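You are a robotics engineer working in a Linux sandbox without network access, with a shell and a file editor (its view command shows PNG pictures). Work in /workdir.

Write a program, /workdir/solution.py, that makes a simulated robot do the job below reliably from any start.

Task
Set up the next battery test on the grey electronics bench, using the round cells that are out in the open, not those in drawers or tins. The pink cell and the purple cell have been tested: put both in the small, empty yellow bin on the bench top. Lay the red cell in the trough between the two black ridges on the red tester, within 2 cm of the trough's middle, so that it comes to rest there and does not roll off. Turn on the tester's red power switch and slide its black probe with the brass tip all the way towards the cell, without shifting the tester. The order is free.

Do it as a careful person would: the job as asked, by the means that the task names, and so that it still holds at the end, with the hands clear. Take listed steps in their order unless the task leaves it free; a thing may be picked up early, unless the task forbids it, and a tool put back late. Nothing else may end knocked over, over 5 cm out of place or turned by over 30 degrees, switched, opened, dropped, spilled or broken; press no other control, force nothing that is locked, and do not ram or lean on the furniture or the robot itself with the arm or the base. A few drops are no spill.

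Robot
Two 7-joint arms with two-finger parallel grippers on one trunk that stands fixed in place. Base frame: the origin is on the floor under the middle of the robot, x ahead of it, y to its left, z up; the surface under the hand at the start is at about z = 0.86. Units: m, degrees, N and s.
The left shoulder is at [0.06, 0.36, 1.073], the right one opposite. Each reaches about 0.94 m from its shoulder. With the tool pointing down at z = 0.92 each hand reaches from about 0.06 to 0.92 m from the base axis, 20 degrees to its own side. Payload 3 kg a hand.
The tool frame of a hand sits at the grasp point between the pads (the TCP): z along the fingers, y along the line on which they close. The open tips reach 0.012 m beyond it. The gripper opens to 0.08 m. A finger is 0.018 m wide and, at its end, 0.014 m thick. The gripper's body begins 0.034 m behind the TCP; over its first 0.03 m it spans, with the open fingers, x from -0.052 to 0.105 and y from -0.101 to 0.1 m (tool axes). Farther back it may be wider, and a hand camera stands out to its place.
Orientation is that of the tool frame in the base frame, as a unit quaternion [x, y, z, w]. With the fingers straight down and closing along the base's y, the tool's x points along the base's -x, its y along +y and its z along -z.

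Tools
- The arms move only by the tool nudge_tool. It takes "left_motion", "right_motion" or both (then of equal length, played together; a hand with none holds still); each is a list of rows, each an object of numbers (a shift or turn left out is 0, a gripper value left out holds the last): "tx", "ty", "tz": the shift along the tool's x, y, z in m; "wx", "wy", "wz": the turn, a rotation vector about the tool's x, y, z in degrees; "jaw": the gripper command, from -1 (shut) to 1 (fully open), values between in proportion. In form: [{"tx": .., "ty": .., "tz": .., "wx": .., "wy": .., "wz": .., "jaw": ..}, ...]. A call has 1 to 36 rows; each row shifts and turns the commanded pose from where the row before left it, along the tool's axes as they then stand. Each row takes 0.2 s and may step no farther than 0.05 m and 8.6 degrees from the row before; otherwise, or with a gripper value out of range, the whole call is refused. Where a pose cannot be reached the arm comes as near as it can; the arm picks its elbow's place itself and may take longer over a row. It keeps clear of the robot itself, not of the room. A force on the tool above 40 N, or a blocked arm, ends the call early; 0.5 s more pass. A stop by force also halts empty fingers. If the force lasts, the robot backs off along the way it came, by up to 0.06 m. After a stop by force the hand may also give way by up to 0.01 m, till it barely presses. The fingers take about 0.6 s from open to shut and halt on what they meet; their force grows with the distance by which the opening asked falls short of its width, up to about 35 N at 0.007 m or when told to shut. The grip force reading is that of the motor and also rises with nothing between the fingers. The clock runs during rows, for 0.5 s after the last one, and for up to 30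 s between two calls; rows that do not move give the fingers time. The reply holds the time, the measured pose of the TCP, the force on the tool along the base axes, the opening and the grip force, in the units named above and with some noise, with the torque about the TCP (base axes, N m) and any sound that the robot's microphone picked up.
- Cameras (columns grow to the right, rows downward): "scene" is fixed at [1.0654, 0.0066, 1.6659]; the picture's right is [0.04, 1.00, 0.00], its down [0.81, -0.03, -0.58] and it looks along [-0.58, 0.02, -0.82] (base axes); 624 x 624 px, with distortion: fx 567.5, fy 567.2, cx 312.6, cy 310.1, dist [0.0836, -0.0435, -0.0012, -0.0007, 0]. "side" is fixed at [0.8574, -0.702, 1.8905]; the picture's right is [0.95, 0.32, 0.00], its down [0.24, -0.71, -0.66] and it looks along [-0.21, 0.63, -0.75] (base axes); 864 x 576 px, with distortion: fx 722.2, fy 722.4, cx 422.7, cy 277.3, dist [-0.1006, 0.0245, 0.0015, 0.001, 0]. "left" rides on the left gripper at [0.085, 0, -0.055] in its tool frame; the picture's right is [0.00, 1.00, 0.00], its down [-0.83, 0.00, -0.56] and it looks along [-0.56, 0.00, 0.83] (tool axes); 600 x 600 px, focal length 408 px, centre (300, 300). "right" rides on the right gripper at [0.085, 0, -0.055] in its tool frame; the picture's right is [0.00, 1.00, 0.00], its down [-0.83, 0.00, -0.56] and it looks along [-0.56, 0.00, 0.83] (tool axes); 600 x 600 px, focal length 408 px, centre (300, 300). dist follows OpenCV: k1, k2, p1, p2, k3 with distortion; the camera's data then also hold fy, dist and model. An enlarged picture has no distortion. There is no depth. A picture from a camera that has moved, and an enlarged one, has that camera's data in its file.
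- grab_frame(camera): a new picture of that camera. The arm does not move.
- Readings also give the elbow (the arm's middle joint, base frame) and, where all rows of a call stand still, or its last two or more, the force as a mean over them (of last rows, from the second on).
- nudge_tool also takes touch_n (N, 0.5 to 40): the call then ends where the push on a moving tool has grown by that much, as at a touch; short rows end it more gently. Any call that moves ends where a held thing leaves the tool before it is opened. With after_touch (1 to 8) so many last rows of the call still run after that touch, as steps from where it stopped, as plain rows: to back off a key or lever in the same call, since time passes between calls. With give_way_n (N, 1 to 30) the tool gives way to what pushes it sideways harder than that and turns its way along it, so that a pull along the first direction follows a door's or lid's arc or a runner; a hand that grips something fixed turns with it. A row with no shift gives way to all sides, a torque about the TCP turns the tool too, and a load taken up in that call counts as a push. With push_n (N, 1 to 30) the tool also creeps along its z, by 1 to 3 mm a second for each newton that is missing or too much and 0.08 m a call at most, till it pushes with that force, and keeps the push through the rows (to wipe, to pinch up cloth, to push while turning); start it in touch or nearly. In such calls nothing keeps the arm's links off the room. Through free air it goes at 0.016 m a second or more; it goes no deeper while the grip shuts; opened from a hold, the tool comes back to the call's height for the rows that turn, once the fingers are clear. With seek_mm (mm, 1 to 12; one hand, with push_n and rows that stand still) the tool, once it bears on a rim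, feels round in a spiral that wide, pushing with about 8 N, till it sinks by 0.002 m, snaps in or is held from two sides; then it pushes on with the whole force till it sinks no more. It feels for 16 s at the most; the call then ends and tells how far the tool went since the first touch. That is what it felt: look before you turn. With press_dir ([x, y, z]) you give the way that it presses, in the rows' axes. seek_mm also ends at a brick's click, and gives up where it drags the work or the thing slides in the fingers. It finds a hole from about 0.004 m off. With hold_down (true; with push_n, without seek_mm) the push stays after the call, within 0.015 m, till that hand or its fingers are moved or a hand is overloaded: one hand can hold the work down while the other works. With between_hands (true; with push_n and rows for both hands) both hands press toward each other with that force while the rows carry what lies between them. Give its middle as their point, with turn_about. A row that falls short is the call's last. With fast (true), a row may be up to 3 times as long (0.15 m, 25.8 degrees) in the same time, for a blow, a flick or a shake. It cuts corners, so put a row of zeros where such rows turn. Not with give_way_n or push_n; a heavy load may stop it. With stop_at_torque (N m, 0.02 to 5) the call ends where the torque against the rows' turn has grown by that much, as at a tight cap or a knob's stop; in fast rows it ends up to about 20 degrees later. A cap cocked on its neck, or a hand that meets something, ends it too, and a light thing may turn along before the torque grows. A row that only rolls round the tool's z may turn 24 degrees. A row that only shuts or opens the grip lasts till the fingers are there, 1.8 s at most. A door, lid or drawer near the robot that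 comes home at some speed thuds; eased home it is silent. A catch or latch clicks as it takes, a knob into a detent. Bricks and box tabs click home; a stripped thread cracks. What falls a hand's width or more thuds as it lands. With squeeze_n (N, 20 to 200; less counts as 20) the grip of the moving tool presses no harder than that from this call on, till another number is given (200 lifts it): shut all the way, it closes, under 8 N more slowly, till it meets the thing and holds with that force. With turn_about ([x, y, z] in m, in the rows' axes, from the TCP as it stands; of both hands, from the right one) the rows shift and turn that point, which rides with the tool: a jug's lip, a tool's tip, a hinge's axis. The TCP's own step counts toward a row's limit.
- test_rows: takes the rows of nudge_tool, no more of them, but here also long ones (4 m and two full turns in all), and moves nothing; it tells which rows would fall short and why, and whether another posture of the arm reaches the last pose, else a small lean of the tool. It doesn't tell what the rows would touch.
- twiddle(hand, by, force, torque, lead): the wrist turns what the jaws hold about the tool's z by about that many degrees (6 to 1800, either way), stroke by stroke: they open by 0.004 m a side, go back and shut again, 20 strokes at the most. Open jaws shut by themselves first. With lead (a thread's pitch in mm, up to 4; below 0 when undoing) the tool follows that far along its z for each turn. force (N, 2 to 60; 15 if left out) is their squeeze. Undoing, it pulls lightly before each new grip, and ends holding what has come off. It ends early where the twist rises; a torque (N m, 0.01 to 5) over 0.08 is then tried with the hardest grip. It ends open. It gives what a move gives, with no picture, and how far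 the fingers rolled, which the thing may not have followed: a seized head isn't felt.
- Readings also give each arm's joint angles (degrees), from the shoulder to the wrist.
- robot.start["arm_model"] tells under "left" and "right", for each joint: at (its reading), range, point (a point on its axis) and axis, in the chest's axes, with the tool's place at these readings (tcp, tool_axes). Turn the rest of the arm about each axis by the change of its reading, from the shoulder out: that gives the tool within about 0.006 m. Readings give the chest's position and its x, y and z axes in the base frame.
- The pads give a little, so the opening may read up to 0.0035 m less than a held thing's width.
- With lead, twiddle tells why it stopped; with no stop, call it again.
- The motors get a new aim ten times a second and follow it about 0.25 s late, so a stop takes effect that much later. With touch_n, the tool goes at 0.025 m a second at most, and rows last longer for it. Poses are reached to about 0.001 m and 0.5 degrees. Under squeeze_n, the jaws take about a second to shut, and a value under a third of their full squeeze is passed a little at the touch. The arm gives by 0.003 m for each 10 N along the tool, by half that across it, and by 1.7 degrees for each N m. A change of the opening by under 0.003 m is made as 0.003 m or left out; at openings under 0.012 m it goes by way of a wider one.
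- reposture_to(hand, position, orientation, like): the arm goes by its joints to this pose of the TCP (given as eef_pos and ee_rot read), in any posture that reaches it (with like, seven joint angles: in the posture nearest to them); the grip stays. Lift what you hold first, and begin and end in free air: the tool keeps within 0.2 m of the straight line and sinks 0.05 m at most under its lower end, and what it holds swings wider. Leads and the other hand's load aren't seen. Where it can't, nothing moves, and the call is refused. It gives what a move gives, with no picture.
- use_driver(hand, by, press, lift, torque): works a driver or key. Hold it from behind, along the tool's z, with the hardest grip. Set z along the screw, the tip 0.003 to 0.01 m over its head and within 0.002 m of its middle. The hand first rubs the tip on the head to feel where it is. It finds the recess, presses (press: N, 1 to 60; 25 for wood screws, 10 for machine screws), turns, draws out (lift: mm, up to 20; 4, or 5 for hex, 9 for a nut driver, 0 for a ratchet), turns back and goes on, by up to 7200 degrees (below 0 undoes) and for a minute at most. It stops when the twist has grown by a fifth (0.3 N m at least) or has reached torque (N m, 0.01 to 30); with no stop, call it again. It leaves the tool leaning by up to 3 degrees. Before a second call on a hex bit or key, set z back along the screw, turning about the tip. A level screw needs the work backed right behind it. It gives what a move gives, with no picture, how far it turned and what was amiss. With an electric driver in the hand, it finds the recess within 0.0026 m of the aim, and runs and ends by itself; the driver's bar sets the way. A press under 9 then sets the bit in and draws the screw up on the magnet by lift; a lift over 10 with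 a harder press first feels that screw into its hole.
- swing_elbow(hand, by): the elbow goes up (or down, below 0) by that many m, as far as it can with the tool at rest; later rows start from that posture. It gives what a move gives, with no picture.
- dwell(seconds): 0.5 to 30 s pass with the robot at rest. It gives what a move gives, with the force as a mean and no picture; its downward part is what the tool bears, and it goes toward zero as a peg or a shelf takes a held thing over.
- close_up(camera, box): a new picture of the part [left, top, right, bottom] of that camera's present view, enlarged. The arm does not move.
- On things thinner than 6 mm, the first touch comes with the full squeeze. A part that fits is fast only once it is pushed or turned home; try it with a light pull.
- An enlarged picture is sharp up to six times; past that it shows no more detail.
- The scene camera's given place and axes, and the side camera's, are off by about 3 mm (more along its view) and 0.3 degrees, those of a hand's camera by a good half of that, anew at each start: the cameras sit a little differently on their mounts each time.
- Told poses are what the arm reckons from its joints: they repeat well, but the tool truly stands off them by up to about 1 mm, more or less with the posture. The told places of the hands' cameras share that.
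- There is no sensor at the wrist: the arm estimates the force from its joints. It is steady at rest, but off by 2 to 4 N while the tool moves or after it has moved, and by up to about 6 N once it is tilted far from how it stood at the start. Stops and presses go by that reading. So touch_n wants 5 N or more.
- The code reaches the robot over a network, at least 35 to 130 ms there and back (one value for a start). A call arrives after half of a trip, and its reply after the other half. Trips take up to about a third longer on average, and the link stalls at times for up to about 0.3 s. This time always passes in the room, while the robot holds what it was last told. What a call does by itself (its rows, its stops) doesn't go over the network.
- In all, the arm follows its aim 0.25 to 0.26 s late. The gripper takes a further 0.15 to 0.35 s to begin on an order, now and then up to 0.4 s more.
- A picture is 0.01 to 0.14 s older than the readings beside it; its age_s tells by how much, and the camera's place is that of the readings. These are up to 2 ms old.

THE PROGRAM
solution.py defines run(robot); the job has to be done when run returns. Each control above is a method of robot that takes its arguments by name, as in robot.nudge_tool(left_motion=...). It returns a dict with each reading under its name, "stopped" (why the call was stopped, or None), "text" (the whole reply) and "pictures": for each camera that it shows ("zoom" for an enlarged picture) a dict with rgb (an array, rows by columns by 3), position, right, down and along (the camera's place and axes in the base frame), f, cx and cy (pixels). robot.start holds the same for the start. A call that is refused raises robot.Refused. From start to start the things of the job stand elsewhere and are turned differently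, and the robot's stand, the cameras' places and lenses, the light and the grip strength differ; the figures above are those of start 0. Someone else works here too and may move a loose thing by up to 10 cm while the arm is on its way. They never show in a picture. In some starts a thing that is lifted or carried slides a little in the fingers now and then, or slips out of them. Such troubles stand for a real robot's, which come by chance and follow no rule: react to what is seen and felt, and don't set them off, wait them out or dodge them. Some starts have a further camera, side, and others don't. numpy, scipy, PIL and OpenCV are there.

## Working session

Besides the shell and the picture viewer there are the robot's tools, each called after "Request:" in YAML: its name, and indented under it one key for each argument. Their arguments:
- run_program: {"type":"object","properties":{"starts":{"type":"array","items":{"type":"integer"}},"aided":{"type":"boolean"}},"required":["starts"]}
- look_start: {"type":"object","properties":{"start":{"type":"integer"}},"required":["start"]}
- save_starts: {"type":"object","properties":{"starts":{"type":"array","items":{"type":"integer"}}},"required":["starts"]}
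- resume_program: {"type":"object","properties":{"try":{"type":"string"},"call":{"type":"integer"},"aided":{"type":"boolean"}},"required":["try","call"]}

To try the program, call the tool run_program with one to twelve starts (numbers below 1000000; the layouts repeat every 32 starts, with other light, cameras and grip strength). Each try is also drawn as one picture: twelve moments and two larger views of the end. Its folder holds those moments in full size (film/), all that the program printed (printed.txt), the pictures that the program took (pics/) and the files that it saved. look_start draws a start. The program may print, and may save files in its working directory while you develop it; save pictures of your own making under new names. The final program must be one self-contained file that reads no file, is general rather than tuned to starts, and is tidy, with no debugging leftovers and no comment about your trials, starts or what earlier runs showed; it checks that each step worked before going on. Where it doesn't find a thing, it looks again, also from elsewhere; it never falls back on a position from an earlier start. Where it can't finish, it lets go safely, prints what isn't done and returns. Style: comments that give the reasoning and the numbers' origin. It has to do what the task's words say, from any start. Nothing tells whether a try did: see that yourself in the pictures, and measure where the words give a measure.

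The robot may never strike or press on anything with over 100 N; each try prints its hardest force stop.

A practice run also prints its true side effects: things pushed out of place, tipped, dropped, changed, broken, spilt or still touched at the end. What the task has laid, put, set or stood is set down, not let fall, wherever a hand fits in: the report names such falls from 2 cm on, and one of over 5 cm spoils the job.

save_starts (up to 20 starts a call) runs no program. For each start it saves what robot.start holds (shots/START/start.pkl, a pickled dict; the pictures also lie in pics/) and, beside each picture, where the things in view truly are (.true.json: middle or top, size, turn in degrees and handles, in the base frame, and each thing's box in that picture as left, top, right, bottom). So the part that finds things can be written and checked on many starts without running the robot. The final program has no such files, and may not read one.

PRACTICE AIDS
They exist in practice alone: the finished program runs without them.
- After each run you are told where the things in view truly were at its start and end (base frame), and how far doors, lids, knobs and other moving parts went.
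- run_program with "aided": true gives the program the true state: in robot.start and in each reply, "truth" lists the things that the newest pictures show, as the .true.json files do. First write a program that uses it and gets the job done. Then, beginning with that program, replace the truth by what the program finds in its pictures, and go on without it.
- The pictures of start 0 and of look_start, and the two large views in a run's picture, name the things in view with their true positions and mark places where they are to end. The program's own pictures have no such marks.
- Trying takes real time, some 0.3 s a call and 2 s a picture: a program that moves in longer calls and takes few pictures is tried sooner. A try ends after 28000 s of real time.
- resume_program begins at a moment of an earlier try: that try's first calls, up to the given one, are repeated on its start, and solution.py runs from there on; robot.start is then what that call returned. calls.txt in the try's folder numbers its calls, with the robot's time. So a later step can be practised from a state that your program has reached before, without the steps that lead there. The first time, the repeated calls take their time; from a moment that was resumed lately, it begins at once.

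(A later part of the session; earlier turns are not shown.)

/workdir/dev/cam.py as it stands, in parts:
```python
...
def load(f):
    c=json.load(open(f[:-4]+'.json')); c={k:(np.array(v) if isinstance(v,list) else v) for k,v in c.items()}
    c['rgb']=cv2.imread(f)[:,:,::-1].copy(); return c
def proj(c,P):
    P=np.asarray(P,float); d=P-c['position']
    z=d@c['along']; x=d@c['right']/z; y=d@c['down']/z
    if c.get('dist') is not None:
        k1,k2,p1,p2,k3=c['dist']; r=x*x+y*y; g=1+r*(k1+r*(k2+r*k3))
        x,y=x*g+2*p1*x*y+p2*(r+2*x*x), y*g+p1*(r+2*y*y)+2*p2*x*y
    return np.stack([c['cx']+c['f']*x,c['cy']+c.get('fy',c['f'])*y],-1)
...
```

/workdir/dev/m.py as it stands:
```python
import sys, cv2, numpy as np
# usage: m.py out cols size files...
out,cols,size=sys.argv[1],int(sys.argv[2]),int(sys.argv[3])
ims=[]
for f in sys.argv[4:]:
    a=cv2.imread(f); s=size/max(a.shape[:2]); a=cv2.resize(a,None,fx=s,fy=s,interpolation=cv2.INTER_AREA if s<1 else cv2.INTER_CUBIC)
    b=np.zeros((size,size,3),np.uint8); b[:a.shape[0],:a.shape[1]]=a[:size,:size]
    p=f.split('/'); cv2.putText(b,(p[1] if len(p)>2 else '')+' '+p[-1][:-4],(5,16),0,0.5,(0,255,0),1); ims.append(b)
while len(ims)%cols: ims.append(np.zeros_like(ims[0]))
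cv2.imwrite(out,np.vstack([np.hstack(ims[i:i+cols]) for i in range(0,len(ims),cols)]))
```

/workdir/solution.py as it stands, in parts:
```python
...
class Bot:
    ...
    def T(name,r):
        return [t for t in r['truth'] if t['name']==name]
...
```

View /workdir/dev/a.png

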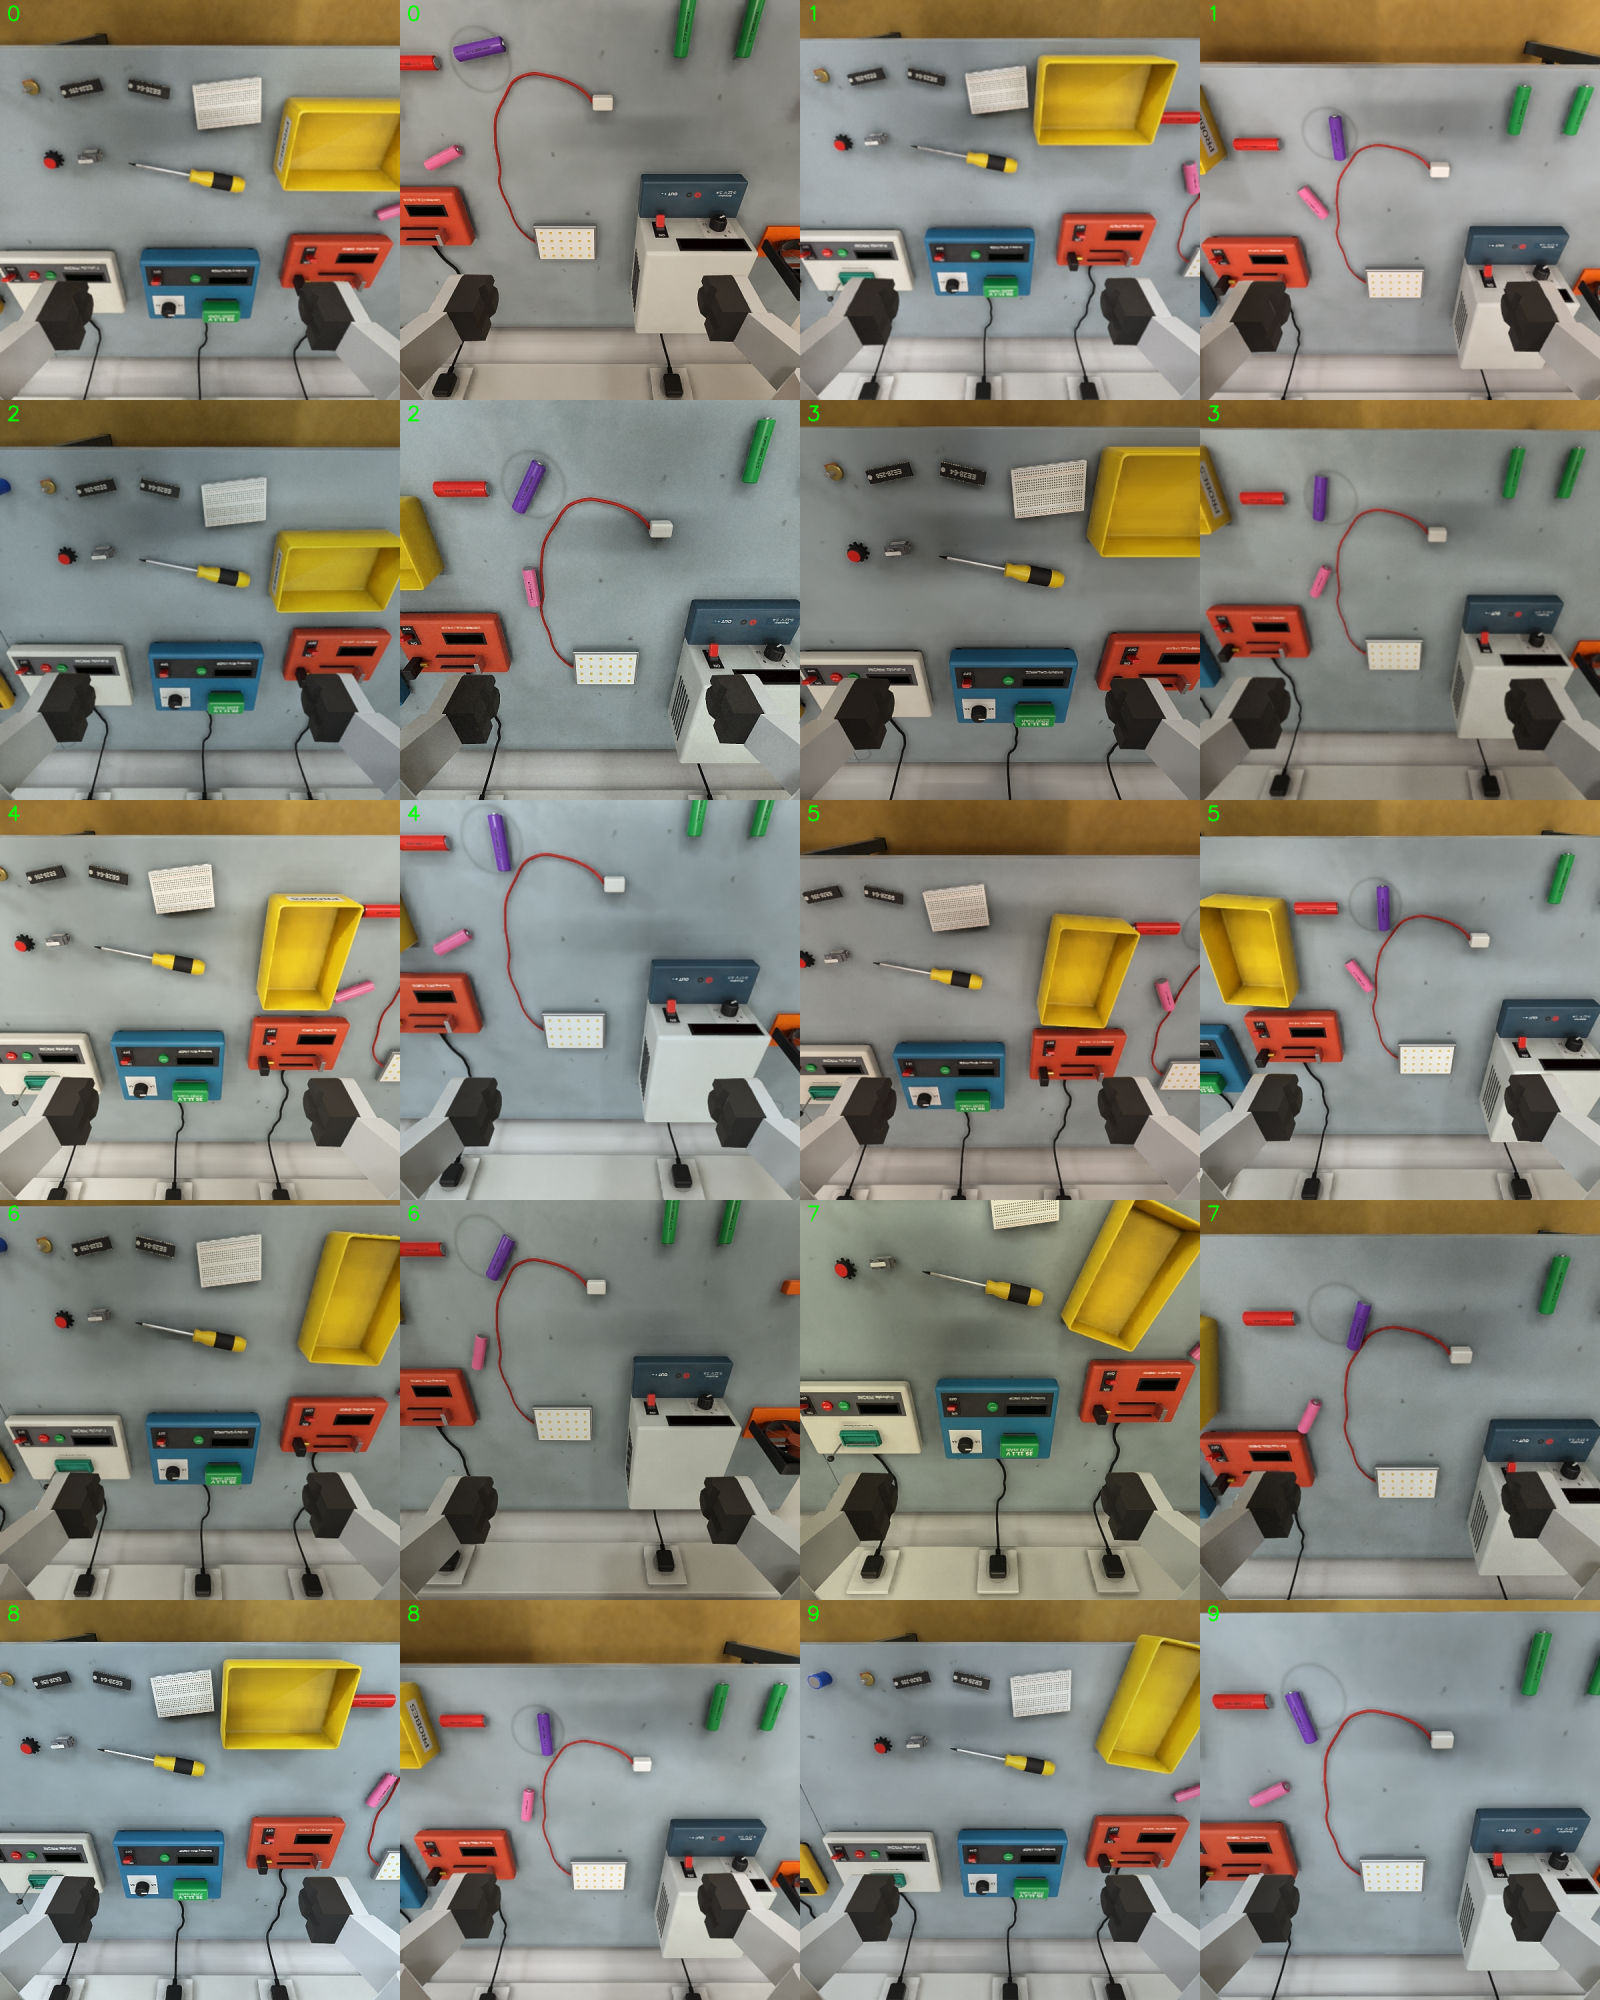

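Request:
run_program:
  starts: [0,18]
  aided: true

```text
start 0: the program ran to its end; ended at 45 s after 56 calls; force stops 0; side effects: none; picture: runs/005_start0/film.png
truly, at the start (base frame, m): lithium cell middle [0.695, 0.048, 0.869], turned 116.0 degrees; bin top [0.577, -0.082, 0.864], turned 0.0 degrees; lithium cell middle [0.544, 0.144, 0.869], turned 101.0 degrees; lithium cell middle [0.56, 0.05, 0.869], turned -90.0 degrees; tester trough top [0.835, -0.027, 0.89], turned -90.0 degrees; cell tester power switch middle [0.773, -0.085, 0.903], turned to -0.0 degrees (shut 0.0, open 50.0); cell tester probe middle [0.835, -0.092, 0.908], slid to 0.0 (shut 0.0, open 0.02); breadboard middle [0.532, -0.235, 0.864], turned -83.0 degrees; memory chip middle [0.514, -0.334, 0.864], turned -102.0 degrees; screwdriver middle [0.632, -0.289, 0.871], turned -103.0 degrees; panel jack middle [0.61, 0.3, 0.87], turned -90.0 degrees; memory chip middle [0.513, -0.417, 0.864], turned -80.0 degrees; servo middle [0.602, -0.424, 0.874], turned -86.0 degrees; parts bin middle [0.577, -0.082, 0.89], turned 0.0 degrees; lithium cell middle [0.52, 0.4, 0.869], turned 180.0 degrees; bench power supply power switch middle [0.787, 0.395, 0.917], turned to -0.0 degrees (shut 0.0, open 50.0)
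truly, at the end (base frame, m): lithium cell middle [0.695, 0.048, 0.869], turned 116.0 degrees; bin top [0.577, -0.082, 0.864], turned 0.0 degrees; lithium cell middle [0.544, 0.144, 0.869], turned 101.0 degrees; lithium cell middle [0.56, 0.05, 0.869], turned -90.0 degrees; tester trough top [0.835, -0.027, 0.89], turned -90.0 degrees; cell tester power switch middle [0.783, -0.085, 0.903], turned to 50.0 degrees (shut 0.0, open 50.0); cell tester probe middle [0.835, -0.072, 0.908], slid to 0.02 (shut 0.0, open 0.02); cell tester middle [0.81, -0.03, 0.886], turned -90.0 degrees; battery pack middle [0.905, -0.23, 0.913], turned -90.0 degrees; pack charger start button middle [0.82, -0.278, 0.904], slid to -0.0 (shut 0.0, open 0.003); panel lead middle [0.693, 0.166, 0.863]; pack charger middle [0.87, -0.27, 0.883], turned -90.0 degrees; pack charger power switch middle [0.815, -0.345, 0.914], turned to -0.0 degrees (shut 0.0, open 50.0); screwdriver middle [0.632, -0.289, 0.871], turned -103.0 degrees; led panel middle [0.88, 0.23, 0.866], turned -90.0 degrees; pack charger current dial middle [0.905, -0.33, 0.911], turned to 0.0 degrees (shut 0.0, open 180.0)
truly, parts that move: cell tester power switch turns from 0 (shut) to 50 (open) degrees: -0 at the start, -0 to 50 on the way, 50 at the end; cell tester probe slides from 0 (shut) to 20 (open) mm: 0 at the start, 0 to 20 on the way, 20 at the end; bench power supply power switch turns from 0 (shut) to 50 (open) degrees: -0 at the start, -0 to -0 on the way, -0 at the end; pack charger start button slides from 0 (shut) to 3 (open) mm: -0 at the start, -0 to -0 on the way, -0 at the end; pack charger power switch turns from 0 (shut) to 50 (open) degrees: -0 at the start, -0 to -0 on the way, -0 at the end;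 pack charger current dial turns from 0 (shut) to 180 (open) degrees: 0 at the start, 0 to 0 on the way, 0 at the end
7], None), ('', None, [0.81, -0.03, 0.886], -90.0)]
probe 5 [0.8342, -0.1104, 0.9185] [-0.1, 2.0, -1.0] [-1.1, 1.9, 21.3] None [('power', 50.0, [0.783, -0.085, 0.903], None), ('probe', 0.0026, [0.835, -0.089, 0.907], None), ('', None, [0.81, -0.03, 0.886], -90.0)]
probe 10 [0.8337, -0.1062, 0.9197] [0.1, -1.9, -0.8] [-1.0, 1.9, 21.5] None [('power', 50.0, [0.783, -0.085, 0.903], None), ('probe', 0.0067, [0.835, -0.085, 0.907], None), ('', None, [0.81, -0.03, 0.886], -90.0)]
probe 15 [0.8332, -0.1004, 0.9193] [-1.2, -0.9, -0.1] [-1.1, 1.9, 21.4] None [('power', 50.0, [0.783, -0.085, 0.903], None), ('probe', 0.0126, [0.835, -0.079, 0.907], None), ('', None, [0.81, -0.03, 0.886], -90.0)]
probe 20 [0.8346, -0.0955, 0.9191] [0.2, 0.7, -0.1] [-1.0, 1.5, 21.5] None [('power', 50.0, [0.783, -0.085, 0.903], None), ('probe', 0.0174, [0.835, -0.074, 0.907], None), ('', None, [0.81, -0.03, 0.886], -90.0)]
probe 23 [0.8337, -0.0929, 0.9196] [-0.2, 0.5, -0.8] [-0.9, 1.4, 21.3] None [('power', 50.0, [0.783, -0.085, 0.903], None), ('probe', 0.02, [0.835, -0.072, 0.907], None), ('', None, [0.81, -0.03, 0.886], -90.0)]
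probe 25 [0.8337, -0.0927, 0.9187] [-1.3, -2.4, -4.1] [-1.2, 1.8, 21.4] None [('power', 50.0, [0.783, -0.085, 0.903], None), ('probe', 0.02, [0.835, -0.072, 0.907], None), ('', None, [0.81, -0.03, 0.886], -90.0)]
probe 27 [0.8355, -0.0927, 0.9194] [-0.1, -8.5, -2.5] [-1.2, 2.0, 21.4] None [('power', 50.0, [0.783, -0.085, 0.903], None), ('probe', 0.02, [0.835, -0.072, 0.907], None), ('', None, [0.81, -0.03, 0.886], -90.0)]
go right [ 0.8337 -0.1055  0.9192] err [-0.0016  0.0067 -0.    ] 0.57 None [-0.1, 1.0, -1.9] [11.4, 50.3, 7.5, 71.2, 15.9, 41.0, -87.8] []
go right [ 0.7937 -0.1455  0.9792] err [-0.0005 -0.0005  0.0007] 0.25 None [-0.7, 2.0, 0.6] [7.0, 35.6, 8.7, 87.0, 17.6, 41.0, -91.0] []
off [0.7932, -0.146, 0.9799] [-0.7, 2.0, 0.6] [-2.0, 2.4, 23.1] None [('power', 50.0, [0.783, -0.085, 0.903], None), ('probe', 0.02, [0.835, -0.072, 0.907], None), ('', None, [0.81, -0.03, 0.886], -90.0)]
go left [0.8134 0.0393 0.9161] err [-0.0002  0.0002 -0.0085] 0.3 None [-1.1, 1.0, 10.5] [6.6, 53.7, 20.0, 70.7, 12.2, 39.1, -85.3] []
go left [0.7734 0.0693 0.9861] err [ 0.0002 -0.0013 -0.007 ] 0.08 None [2.5, 0.5, -0.3] [1.0, 38.4, 22.9, 86.9, 15.0, 38.6, -86.4] []
off [0.7939, -0.1453, 0.9789] [0.0, -0.2, -1.3] [2.5, 0.5, -0.3] None [('power', 50.0, [0.783, -0.085, 0.903], None), ('probe', 0.02, [0.835, -0.072, 0.908], None), ('', None, [0.81, -0.03, 0.886], -90.0)]

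start 18: the program ran to its end; ended at 44 s after 56 calls; force stops 0; side effects: none; picture: runs/005_start18/film.png
truly, at the start (base frame, m): lithium cell middle [0.745, 0.048, 0.869], turned 116.0 degrees; bin top [0.622, -0.089, 0.864], turned -116.0 degrees; lithium cell middle [0.593, 0.145, 0.869], turned 134.0 degrees; lithium cell middle [0.61, 0.05, 0.869], turned -90.0 degrees; tester trough top [0.885, -0.027, 0.89], turned -90.0 degrees; cell tester power switch middle [0.823, -0.085, 0.903], turned to -0.0 degrees (shut 0.0, open 50.0); cell tester probe middle [0.885, -0.092, 0.908], slid to 0.0 (shut 0.0, open 0.02); memory chip middle [0.564, -0.334, 0.864], turned -102.0 degrees; servo middle [0.652, -0.424, 0.874], turned -86.0 degrees; screwdriver middle [0.682, -0.289, 0.871], turned -103.0 degrees; breadboard middle [0.582, -0.235, 0.864], turned -83.0 degrees; memory chip middle [0.563, -0.417, 0.864], turned -80.0 degrees; control knob middle [0.661, -0.482, 0.868], turned -77.0 degrees; potentiometer middle [0.563, -0.479, 0.871], turned -78.0 degrees; pack charger power switch middle [0.865, -0.345, 0.914], turned to -0.0 degrees (shut 0.0, open 50.0); capacitor middle [0.561, -0.54, 0.875], turned -80.0 degrees
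truly, at the end (base frame, m): lithium cell middle [0.745, 0.048, 0.869], turned 116.0 degrees; bin top [0.622, -0.089, 0.864], turned -116.0 degrees; lithium cell middle [0.593, 0.145, 0.869], turned 134.0 degrees; lithium cell middle [0.61, 0.05, 0.869], turned -90.0 degrees; tester trough top [0.887, -0.027, 0.89], turned -89.0 degrees; cell tester power switch middle [0.836, -0.086, 0.903], turned to 46.4 degrees (shut 0.0, open 50.0); cell tester probe middle [0.888, -0.071, 0.908], slid to 0.02 (shut 0.0, open 0.02); cell tester middle [0.862, -0.031, 0.886], turned -89.0 degrees; battery pack middle [0.955, -0.23, 0.913], turned -90.0 degrees; panel lead middle [0.743, 0.166, 0.863]; pack charger middle [0.92, -0.27, 0.883], turned -90.0 degrees; pack charger power switch middle [0.865, -0.345, 0.914], turned to -0.0 degrees (shut 0.0, open 50.0); screwdriver middle [0.682, -0.289, 0.871], turned -103.0 degrees; led panel middle [0.93, 0.23, 0.866], turned -90.0 degrees; pack charger current dial middle [0.955, -0.33, 0.911], turned to 0.0 degrees (shut 0.0, open 180.0); parts bin middle [0.622, -0.089, 0.89], turned -116.0 degrees
truly, parts that move: cell tester power switch turns from 0 (shut) to 50 (open) degrees: -0 at the start, -0 to 46.4 on the way, 46.4 at the end; cell tester probe slides from 0 (shut) to 20 (open) mm: 0 at the start, 0 to 20 on the way, 20 at the end; pack charger power switch turns from 0 (shut) to 50 (open) degrees: -0 at the start, -0 to -0 on the way, -0 at the end; pack charger start button slides from 0 (shut) to 3 (open) mm: -0 at the start, -0 to -0 on the way, -0 at the end; pack charger current dial turns from 0 (shut) to 180 (open) degrees: 0 at the start, 0 to 0 on the way, 0 at the end
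 -0.031, 0.886], -89.0)]
probe 5 [0.8837, -0.1105, 0.9194] [-1.4, -3.8, 0.8] [-5.0, -0.3, 21.6] None [('power', 46.4, [0.836, -0.086, 0.903], None), ('probe', 0.0023, [0.889, -0.089, 0.907], None), ('', None, [0.862, -0.031, 0.886], -89.0)]
probe 10 [0.8838, -0.1058, 0.9185] [0.1, -4.0, 2.8] [-4.8, -0.6, 21.8] None [('power', 46.4, [0.836, -0.086, 0.903], None), ('probe', 0.0069, [0.888, -0.085, 0.907], None), ('', None, [0.862, -0.031, 0.886], -89.0)]
probe 15 [0.8836, -0.1004, 0.9194] [-1.0, -2.1, 1.1] [-5.2, -0.3, 21.8] None [('power', 46.4, [0.836, -0.086, 0.903], None), ('probe', 0.0125, [0.888, -0.079, 0.907], None), ('', None, [0.862, -0.031, 0.886], -89.0)]
probe 20 [0.8839, -0.0952, 0.9195] [1.1, -3.1, 0.8] [-5.1, -0.4, 22.0] None [('power', 46.4, [0.836, -0.086, 0.903], None), ('probe', 0.0177, [0.888, -0.074, 0.907], None), ('', None, [0.862, -0.031, 0.886], -89.0)]
probe 23 [0.8834, -0.0932, 0.919] [0.5, -4.0, 1.8] [-5.4, -0.4, 21.9] None [('power', 46.4, [0.836, -0.086, 0.903], None), ('probe', 0.0197, [0.888, -0.072, 0.907], None), ('', None, [0.862, -0.031, 0.886], -89.0)]
probe 25 [0.8846, -0.0926, 0.9197] [-0.7, -7.4, 2.0] [-5.4, 0.2, 22.0] None [('power', 46.4, [0.836, -0.086, 0.903], None), ('probe', 0.02, [0.888, -0.072, 0.907], None), ('', None, [0.862, -0.031, 0.886], -89.0)]
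probe 27 [0.8848, -0.0925, 0.9197] [-0.5, -13.6, 4.1] [-5.4, -0.2, 21.9] None [('power', 46.4, [0.836, -0.086, 0.903], None), ('probe', 0.02, [0.888, -0.072, 0.907], None), ('', None, [0.862, -0.031, 0.886], -89.0)]
go right [ 0.8837 -0.1055  0.9192] err [-0.0014  0.0064 -0.001 ] 0.32 None [0.5, -3.7, 1.9] [10.5, 68.3, 11.1, 39.1, 7.8, 55.4, -83.1] []
go right [ 0.8437 -0.1455  0.9792] err [0.0006 0.0008 0.0006] 0.32 None [-0.4, -2.4, -0.6] [4.1, 46.9, 13.0, 68.8, 10.3, 48.1, -86.9] []
off [0.8443, -0.1447, 0.9798] [-0.4, -2.4, -0.6] [-5.4, -0.2, 22.1] None [('power', 46.4, [0.836, -0.086, 0.903], None), ('probe', 0.02, [0.888, -0.072, 0.907], None), ('', None, [0.862, -0.031, 0.886], -89.0)]
go left [0.8634 0.0393 0.9161] err [ 0.0009 -0.0006 -0.009 ] 0.28 None [3.8, -2.5, 9.4] [11.3, 70.6, 17.3, 38.6, 9.7, 53.7, -83.2] []
go left [0.8234 0.0693 0.9861] err [-0.0016  0.0007 -0.0076] 0.31 None [-3.1, 1.4, -1.0] [4.2, 47.7, 19.7, 70.1, 12.9, 46.0, -84.9] []
off [0.8447, -0.1444, 0.9791] [-0.5, -1.7, -0.5] [-3.1, 1.4, -1.0] None [('power', 46.4, [0.836, -0.086, 0.903], None), ('probe', 0.02, [0.888, -0.071, 0.908], None), ('', None, [0.862, -0.031, 0.886], -89.0)]
```

```bash
cd /workdir; cut -c1-250 runs/005_start0/printed.txt | head -44;  grep -E "^(switch|held|off|go)" runs/005_start18/printed.txt | cut -c1-250 | head -22; ls runs/005_start0/pics | grep png | tr '\n' ' '
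```

```text
go right [ 0.69 -0.15  1.03] err [0.0002 0.0005 0.0003] 0.14 None [-0.4, 0.9, -0.2] [7.7, 18.2, 7.7, 103.4, 20.5, 51.5, -87.7] []
go left [0.7834 0.0593 0.9861] err [0.0002 0.0004 0.0007] 0.29 None [3.1, 0.7, 0.2] [3.0, 39.9, 21.4, 82.9, 15.1, 40.3, -85.5] []
go left [0.8134 0.0393 0.9101] err [-0.0005 -0.     -0.0015] 0.43 None [3.3, 1.1, -0.3] [6.7, 53.5, 19.8, 70.8, 12.4, 39.4, -85.3] []
time_s: 10.3
left_eef_pos: [0.8129, 0.0394, 0.9075]
left_ee_rot: [0.701, 0.663, -0.099, 0.242]
left_ft_force: [-1.0, 1.7, 21.1]
left_mean force: [-0.37, 1.78, 17.54]
left_still pressing with: 22
left_wrist_torque: [-0.18, 0.43, -0.19]
left_opening: 0.0
left_grasp_force: 27.3
left_joint angles: [6.6, 53.7, 20.0, 70.9, 12.4, 38.7, -85.6]
left_elbow: [0.3551, 0.298, 1.1981]
right_eef_pos: [0.6891, -0.1497, 1.0304]
right_ee_rot: [0.699, -0.693, -0.099, -0.146]
right_ft_force: [-1.8, 2.3, -0.5]
right_mean force: [-1.8, 2.27, -0.5]
right_wrist_torque: [-0.11, -0.19, 0.02]
right_opening: 0.0
right_grasp_force: 27.2
right_joint angles: [7.8, 18.1, 7.7, 103.6, 20.5, 51.3, -87.6]
right_elbow: [0.2328, -0.3249, 1.3481]
left joints allow a turn about the tool's z of: [140.0, -220.0]
chest position: [-0.0006, 0.0, 1.073]
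chest axes: [[1.0, 0.0, 0.0007], [0.0, 1.0, 0.0], [-0.0007, 0.0, 1.0]]
[0.81339459 0.03933597 0.90613383]
held [0.6891, -0.1497, 1.0304] [-1.8, 2.3, -0.5] [-1.0, 1.7, 21.1] None [('power', -0.0, [0.773, -0.085, 0.903], None), ('probe', 0.0, [0.835, -0.092, 0.907], None), ('', None, [0.81, -0.03, 0.886], -90.0)]
go right [ 0.7487 -0.0891  0.9682] err [ 0.0003 -0.0006  0.0007] 0.3 None [-1.0, 0.8, -1.2] [11.8, 35.2, 8.1, 86.9, 17.1, 49.3, -82.8] []
go right [ 0.7487 -0.0891  0.9182] err [ 0.0004 -0.0001 -0.0005] 0.5 None [1.2, 0.0, -0.7] [11.5, 39.5, 8.8, 87.5, 17.4, 45.0, -84.8] []
switch 0 [0.7491, -0.0886, 0.9173] [2.4, -0.2, -1.7] [-1.2, 1.7, 21.5] None [('power', -0.0, [0.773, -0.085, 0.903], None), ('probe', 0.0, [0.835, -0.092, 0.907], None), ('', None, [0.81, -0.03, 0.886], -90.0)]
switch 4 [0.7514, -0.0889, 0.9189] [-1.8, -0.2, -2.0] [-0.9, 1.8, 21.3] None [('power', 0.4, [0.773, -0.085, 0.903], None), ('probe', -0.0, [0.835, -0.092, 0.907], None), ('', None, [0.81, -0.03, 0.886], -90.0)]
switch 7 [0.7554, -0.0889, 0.9205] [-4.7, 1.5, 1.6] [-0.3, 1.6, 21.2] None [('power', 11.1, [0.775, -0.085, 0.903], None), ('probe', 0.0, [0.835, -0.092, 0.907], None), ('', None, [0.81, -0.03, 0.886], -90.0)]
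switch 10 [0.7592, -0.0883, 0.9186] [-4.5, 2.0, 2.5] [-0.3, 1.6, 21.1] None [('power', 20.6, [0.777, -0.085, 0.904], None), ('probe', 0.0, [0.835, -0.092, 0.907], None), ('', None, [0.81, -0.03, 0.886], -90.0)]
switch 13 [0.7609, -0.0883, 0.9187] [-5.0, 2.7, 3.6] [-0.1, 1.4, 21.0] None [('power', 25.2, [0.778, -0.085, 0.904], None), ('probe', 0.0, [0.835, -0.092, 0.907], None), ('', None, [0.81, -0.03, 0.886], -90.0)]
switch 16 [0.7645, -0.0882, 0.9187] [-6.4, 4.0, 3.9] [-0.1, 1.5, 20.9] None [('power', 37.4, [0.781, -0.085, 0.904], None), ('probe', 0.0, [0.835, -0.092, 0.907], None), ('', None, [0.81, -0.03, 0.886], -90.0)]
switch 18 [0.7671, -0.0884, 0.9185] [-6.2, 5.1, 5.1] [-0.2, 1.4, 21.0] None [('power', 50.0, [0.783, -0.085, 0.903], None), ('probe', 0.0, [0.835, -0.092, 0.907], None), ('', None, [0.81, -0.03, 0.886], -90.0)]
switch 20 [0.7674, -0.0884, 0.9186] [-8.3, 6.1, 5.9] [0.0, 1.4, 21.0] None [('power', 50.0, [0.783, -0.085, 0.903], None), ('probe', 0.0, [0.835, -0.092, 0.907], None), ('', None, [0.81, -0.03, 0.886], -90.0)]
switch 22 [0.769, -0.0884, 0.9175] [-14.6, 4.4, 7.8] [0.5, 1.0, 20.6] None [('power', 50.0, [0.783, -0.085, 0.903], None), ('probe', 0.0, [0.835, -0.092, 0.907], None), ('', None, [0.81, -0.03, 0.886], -90.0)]
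go right [ 0.7587 -0.0891  0.9182] err [ 0.0049 -0.0052 -0.0038] 0.36 None [0.4, 2.0, 0.7] [11.1, 41.7, 8.6, 84.3, 17.0, 45.6, -84.5] []
go right [ 0.7487 -0.0891  0.9682] err [-0.0009  0.0008 -0.0003] 0.36 None [1.3, 1.1, -1.2] [11.3, 35.1, 9.0, 87.4, 16.5, 48.7, -82.2] []
off [0.7478, -0.0883, 0.9679] [1.3, 1.1, -1.2] [-0.4, 1.5, 21.2] None [('power', 50.0, [0.783, -0.085, 0.903], None), ('probe', 0.0, [0.835, -0.092, 0.907], None), ('', None, [0.81, -0.03, 0.886], -90.0)]
go right [ 0.8237 -0.1155  0.9592] err [0.0012 0.0006 0.0008] 0.4 None [0.1, 2.4, -0.4] [9.5, 45.0, 8.4, 74.1, 14.5, 44.1, -86.9] []
go right [ 0.8337 -0.1155  0.9192] err [-0.0002 -0.0005 -0.    ] 0.29 None [0.7, 0.8, -0.2] [10.6, 49.6, 6.9, 72.2, 16.2, 41.1, -89.0] []
go right [ 0.74 -0.15  1.03] err [0.0007 0.0007 0.0005] 0.15 None [-0.9, -2.8, 1.9] [3.0, 27.2, 12.5, 90.6, 15.8, 55.1, -85.2] []
go left [0.8334 0.0593 0.9861] err [ 0.0001  0.0003 -0.0001] 0.18 None [-1.8, 1.1, -3.3] [6.3, 50.6, 18.3, 63.7, 12.6, 48.9, -83.9] []
go left [0.8634 0.0393 0.9101] err [ 0.0004 -0.0002 -0.0006] 0.21 None [-2.0, 0.8, -2.2] [11.2, 69.8, 17.2, 39.7, 10.1, 53.5, -83.1] []
held [0.7393, -0.1495, 1.0308] [1.0, -2.6, 2.6] [-10.1, 1.8, 21.8] None [('power', -0.0, [0.823, -0.085, 0.903], None), ('probe', -0.0, [0.885, -0.092, 0.907], None), ('', None, [0.86, -0.03, 0.886], -90.0)]
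go right [ 0.7987 -0.0891  0.9682] err [-0.0008 -0.0001 -0.0003] 0.52 None [-1.0, -0.8, 3.7] [9.0, 45.9, 11.7, 69.3, 11.2, 56.6, -80.1] []
go right [ 0.7987 -0.0891  0.9182] err [ 0.0008 -0.0005  0.0002] 0.15 None [0.2, -1.5, 1.2] [8.7, 49.5, 12.1, 70.7, 11.6, 51.7, -81.2] []
switch 0 [0.799, -0.0882, 0.9168] [-0.6, -3.2, 1.5] [-10.2, 1.5, 21.7] None [('power', -0.0, [0.823, -0.085, 0.903], None), ('probe', -0.0, [0.885, -0.092, 0.907], None), ('', None, [0.86, -0.03, 0.886], -90.0)]
switch 4 [0.8016, -0.089, 0.9183] [-4.8, -2.3, 2.6] [-9.7, 1.6, 21.4] None [('power', 0.3, [0.823, -0.085, 0.903], None), ('probe', -0.0, [0.885, -0.092, 0.907], None), ('', None, [0.86, -0.03, 0.886], -90.0)]
switch 7 [0.806, -0.0888, 0.9204] [-4.9, -2.9, 5.5] [-9.0, 1.4, 21.5] None [('power', 12.4, [0.825, -0.085, 0.904], None), ('probe', 0.0, [0.885, -0.092, 0.907], None), ('', None, [0.86, -0.03, 0.886], -90.0)]
switch 10 [0.8098, -0.0895, 0.9158] [-1.6, -2.4, 2.4] [-9.8, 1.5, 21.8] None [('power', 20.6, [0.827, -0.085, 0.904], None), ('probe', 0.0, [0.885, -0.092, 0.907], None), ('', None, [0.86, -0.03, 0.886], -90.0)]
switch 13 [0.8103, -0.0894, 0.9161] [-3.4, -3.2, -0.5] [-10.2, 1.8, 21.6] None [('power', 21.8, [0.827, -0.085, 0.904], None), ('probe', 0.0, [0.885, -0.092, 0.907], None), ('', None, [0.86, -0.03, 0.886], -90.0)]
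switch 16 [0.8148, -0.0901, 0.9174] [-4.9, -4.3, -3.1] [-5.2, -0.5, 20.3] None [('power', 27.9, [0.831, -0.086, 0.904], None), ('probe', 0.0, [0.888, -0.092, 0.907], None), ('', None, [0.862, -0.031, 0.886], -89.0)]
switch 18 [0.817, -0.0893, 0.9189] [-4.7, -6.2, -1.4] [-5.2, -0.2, 21.5] None [('power', 34.0, [0.833, -0.086, 0.904], None), ('probe', 0.0, [0.889, -0.092, 0.907], None), ('', None, [0.862, -0.031, 0.886], -89.0)]
switch 20 [0.8187, -0.0886, 0.9196] [-4.6, -4.1, 0.7] [-4.4, -0.6, 21.4] None [('power', 40.2, [0.835, -0.086, 0.903], None), ('probe', 0.0, [0.889, -0.092, 0.907], None), ('', None, [0.862, -0.031, 0.886], -89.0)]
switch 22 [0.8203, -0.0888, 0.9189] [-6.7, -4.3, 0.8] [-4.6, -0.6, 21.6] None [('power', 46.3, [0.836, -0.086, 0.903], None), ('probe', 0.0, [0.889, -0.092, 0.907], None), ('', None, [0.862, -0.031, 0.886], -89.0)]
go right [ 0.8087 -0.0891  0.9182] err [0.0024 0.     0.001 ] 0.68 None [0.2, -1.9, 3.0] [9.0, 51.7, 11.9, 66.7, 10.8, 52.7, -80.9] []
go right [ 0.7987 -0.0891  0.9682] err [-0.0004 -0.0003 -0.0001] 0.45 None [-1.2, -1.3, 1.2] [8.5, 46.2, 12.5, 68.9, 10.8, 56.9, -79.8] []
off [0.7983, -0.0894, 0.9681] [-1.2, -1.3, 1.2] [-4.6, -0.5, 21.5] None [('power', 46.4, [0.836, -0.086, 0.903], None), ('probe', 0.0, [0.889, -0.092, 0.907], None), ('', None, [0.862, -0.031, 0.886], -89.0)]
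go right [ 0.8737 -0.1155  0.9592] err [ 0.0002 -0.0001 -0.0001] 0.38 None [0.9, -1.8, 1.7] [8.3, 59.4, 11.5, 49.3, 8.5, 54.5, -83.6] []
go right [ 0.8837 -0.1155  0.9192] err [-0.0001  0.0009  0.0006] 0.27 None [-1.3, -2.6, 0.9] [9.0, 66.4, 11.4, 42.3, 8.0, 54.3, -84.1] []
go right [ 0.8837 -0.1055  0.9192] err [-0.0014  0.0064 -0.001 ] 0.32 None [0.5, -3.7, 1.9] [10.5, 68.3, 11.1, 39.1, 7.8, 55.4, -83.1] []
go right [ 0.8437 -0.1455  0.9792] err [0.0006 0.0008 0.0006] 0.32 None [-0.4, -2.4, -0.6] [4.1, 46.9, 13.0, 68.8, 10.3, 48.1, -86.9] []
000_left.png 000_right.png 000_scene.png 000_side.png 006_right.png 010_scene.png 011_side.png 013_right.png 015_right.png 017_right.png 020_right.png 022_right.png 024_right.png 026_right.png 029_right.png 031_right.png 034_right.png 039_right.png 041_right.png 043_right.png 046_right.png 048_right.png 050_right.png 052_right.png 055_right.png 056_scene.png 057_side.png 060_right.png 064_right.png 
```

```bash
cd /workdir; P=runs/005_start0/pics; python3 dev/m.py dev/a.png 3 600 $P/006_right.png $P/010_scene.png $P/011_side.png $P/034_right.png $P/060_right.png $P/056_scene.png
```

```text
(no output)
```

View /workdir/dev/a.png

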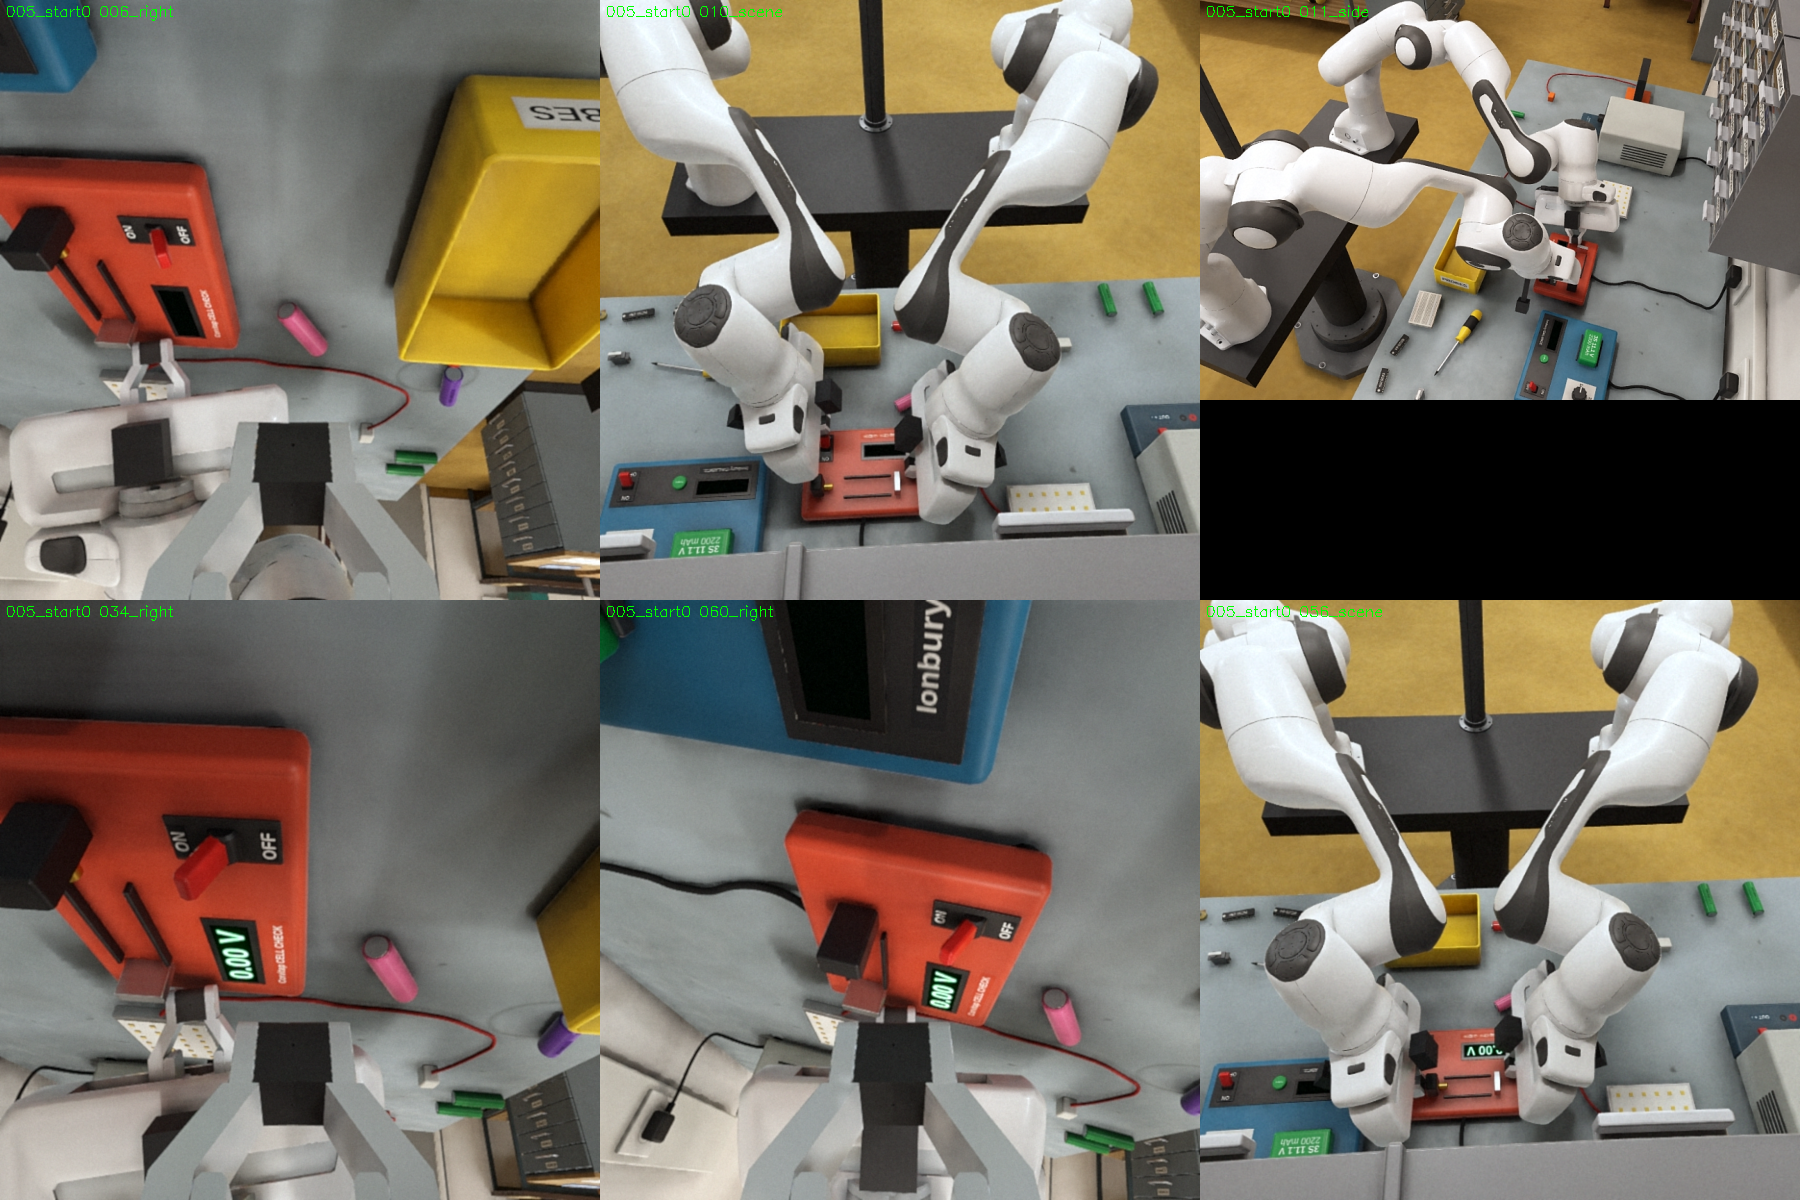

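```bash
cd /workdir; cat > dev/truth.py <<'E'
import pickle, json, glob, numpy as np
def start(i): return pickle.load(open(f'/workdir/shots/{i}/start.pkl','rb'))
def truth(i):
    th={}
    for f in glob.glob(f'/workdir/shots/{i}/pics/*.true.json'):
        for t in json.load(open(f))['things']:
            th[(t['name'],tuple(t.get('centre',t.get('top'))))]=t
    th=list(th.values())
    tr=[t for t in th if t['name']=='tester trough'][0]['top']
    out={'tester':np.array([tr[0]-0.025,tr[1]-0.003,0.0])}
    b=[t for t in th if t['name']=='bin'][0]
    out['bin']=np.array([b['top'][0],b['top'][1],np.radians(b['yaw'])])
    cells=[t for t in th if t['name']=='lithium cell' and t['centre'][1]-tr[1]<0.35]
    red=[t for t in cells if t['yaw']==-90][0]; cells.remove(red)
    cells.sort(key=lambda t:t['centre'][0])
    for n,t in zip(('red','purple','pink'),[red]+cells): out[n]=np.array([t['centre'][0],t['centre'][1],np.radians(t['yaw'])])
    return out
E
python3 - <<'E'
import sys; sys.path.insert(0,'dev')
from cam import *; from truth import *
import matplotlib
E
python3 - <<'E'
import sys; sys.path.insert(0,'/workdir/dev')
from cam import *; from truth import *
rng=np.random.default_rng(0)
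acc={}
def balance(rgb):
    f=rgb.astype(np.float32); mx=f.max(2); mn=f.min(2)
    g=(mx-mn<0.25*mx)&(mx>60)&(mx<235)
    w=np.median(f[g]/f[g].mean(1,keepdims=True),0)
    return f/w, w, np.median(f[g].mean(1))
for i in range(20):
    s=start(i); T=truth(i)
    for cn,c in s['pictures'].items():
        f,w,lv=balance(c['rgb']); hsv=cv2.cvtColor(cv2.GaussianBlur(f,(0,0),0.7)/lv,cv2.COLOR_RGB2HSV)
        acc.setdefault('w',[]).append([*w,lv])
        for n in T.keys()|{'floor'}:
            if n=='floor': P=np.c_[rng.uniform(0.3,0.5,200),rng.uniform(-.4,.4,200),np.zeros(200)]
            else:
                x,y,a=T[n]; L,W,z={'tester':(0.05,0.08,0.89),'bin':(0.05,0.075,0.9)}.get(n,(0.025,0.006,0.869))
                u=rng.uniform(-L,L,200); v=rng.uniform(-W,W,200)
                P=np.c_[x+u*np.cos(a)-v*np.sin(a),y+u*np.sin(a)+v*np.cos(a),np.full(200,z)]
            uv=proj(c,P).astype(int); ok=(uv[:,0]>=0)&(uv[:,1]>=0)&(uv[:,0]<f.shape[1])&(uv[:,1]<f.shape[0])
            if ok.mean()<0.5: continue
            h=hsv[uv[ok,1],uv[ok,0]]; h=h[h[:,1]>0.25]
            if len(h)<80: continue
            h[:,0]=np.where(h[:,0]>200,h[:,0]-360,h[:,0])
            acc.setdefault((n,'hand' if cn in('left','right') else 'fix'),[]).append(np.percentile(h,[10,50,90],axis=0))
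np.set_printoptions(precision=2,suppress=True,linewidth=200)
print(np.percentile(acc.pop('w'),[0,50,100],axis=0))
for k in sorted(acc):
    a=np.array(acc[k]); print(k,len(a))
    for j,n in enumerate('HSV'): print('   ',n,'p10',np.percentile(a[:,0,j],[0,10,50]),'med',np.percentile(a[:,1,j],[0,10,50,90,100]),'p90',np.percentile(a[:,2,j],[50,90,100]))
E
```

```text
[[  0.92   1.     0.92  98.67]
 [  0.99   1.02   1.   140.33]
 [  1.07   1.05   1.06 188.67]]
('bin', 'fix') 40
    H p10 [28.68 36.15 37.39] med [38.99 41.3  42.8  45.04 45.45] p90 [45.88 47.92 50.44]
    S p10 [0.32 0.67 0.76] med [0.68 0.75 0.84 0.88 0.95] p90 [0.98 0.99 1.  ]
    V p10 [0.11 0.71 0.8 ] med [0.99 1.04 1.22 1.38 1.55] p90 [1.51 1.57 1.76]
('bin', 'hand') 24
    H p10 [37.76 39.1  40.94] med [40.51 42.3  43.82 44.69 45.77] p90 [46.07 48.23 48.6 ]
    S p10 [0.71 0.75 0.8 ] med [0.8  0.83 0.86 0.89 0.91] p90 [0.95 0.97 0.99]
    V p10 [0.8  0.96 1.05] med [1.23 1.25 1.35 1.46 1.51] p90 [1.52 1.61 1.67]
('floor', 'hand') 20
    H p10 [34.19 34.22 35.04] med [35.45 35.54 35.87 36.3  36.58] p90 [36.55 37.29 37.59]
    S p10 [0.62 0.63 0.64] med [0.64 0.65 0.67 0.68 0.69] p90 [0.7  0.71 0.72]
    V p10 [0.67 0.73 0.77] med [0.82 0.86 0.92 1.01 1.02] p90 [1.06 1.11 1.17]
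('pink', 'fix') 40
    H p10 [-27.45 -24.89 -22.03] med [-26.38 -23.36 -20.28 -18.04 -16.99] p90 [-18.57 -14.92 -12.75]
    S p10 [0.35 0.37 0.43] med [0.39 0.45 0.49 0.58 0.59] p90 [0.55 0.61 0.63]
    V p10 [0.65 0.84 1.26] med [1.12 1.25 1.5  1.63 1.77] p90 [1.61 1.72 1.88]
('pink', 'hand') 30
    H p10 [-35.06 -22.47 -21.67] med [-30.91 -21.6  -20.63 -19.13 -18.65] p90 [-19.14 -17.7  -15.72]
    S p10 [0.36 0.42 0.48] med [0.4  0.49 0.51 0.55 0.56] p90 [0.55 0.57 0.6 ]
    V p10 [0.97 1.13 1.37] med [1.27 1.41 1.52 1.65 1.83] p90 [1.59 1.7  1.96]
('purple', 'fix') 40
    H p10 [-98.68 -93.3  -89.51] med [-96.12 -91.28 -88.32 -87.1  -85.79] p90 [-87.2  -86.03 -84.8 ]
    S p10 [0.29 0.35 0.46] med [0.35 0.49 0.55 0.63 0.65] p90 [0.61 0.66 0.68]
    V p10 [0.51 0.64 0.82] med [0.77 0.84 1.01 1.1  1.15] p90 [1.16 1.28 1.34]
('purple', 'hand') 20
    H p10 [-90.67 -90.07 -87.44] med [-87.7  -87.32 -86.65 -85.66 -85.36] p90 [-85.67 -85.08 -84.9 ]
    S p10 [0.38 0.46 0.53] med [0.53 0.56 0.59 0.63 0.64] p90 [0.63 0.66 0.67]
    V p10 [0.7  0.79 0.89] med [0.9  0.94 1.01 1.07 1.14] p90 [1.1  1.22 1.33]
('red', 'fix') 40
    H p10 [0.08 1.2  1.73] med [ 1.64  1.85  2.27  2.68 14.89] p90 [ 2.91 45.12 47.52]
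    S p10 [0.43 0.54 0.68] med [0.68 0.72 0.8  0.84 0.86] p90 [0.86 0.88 0.91]
    V p10 [0.39 0.81 1.03] med [0.78 1.12 1.28 1.39 1.59] p90 [1.46 1.53 1.76]
('red', 'hand') 29
    H p10 [1.38 1.67 1.94] med [1.78 2.11 2.31 2.54 2.89] p90 [2.8  3.03 4.68]
    S p10 [0.46 0.6  0.73] med [0.75 0.77 0.79 0.81 0.84] p90 [0.84 0.85 0.88]
    V p10 [1.1  1.17 1.26] med [1.27 1.39 1.43 1.54 1.55] p90 [1.54 1.63 1.73]
('tester', 'fix') 40
    H p10 [3.97 6.81 7.47] med [7.54 8.54 9.06 9.58 9.95] p90 [10.96 12.62 20.8 ]
    S p10 [0.39 0.43 0.56] med [0.49 0.54 0.7  0.74 0.77] p90 [0.75 0.79 0.82]
    V p10 [0.12 0.22 0.42] med [1.08 1.18 1.29 1.37 1.49] p90 [1.45 1.52 1.61]
('tester', 'hand') 40
    H p10 [4.76 6.22 7.23] med [ 8.51  8.73  9.26  9.9  10.49] p90 [11.7  27.97 93.73]
    S p10 [0.27 0.36 0.59] med [0.72 0.75 0.77 0.78 0.79] p90 [0.8  0.83 0.86]
    V p10 [0.03 0.2  0.28] med [1.1  1.16 1.23 1.27 1.36] p90 [1.41 1.46 1.53]Traceback (most recent call last):
  File "<stdin>", line 3, in <module>
ModuleNotFoundError: No module named 'matplotlib'
```

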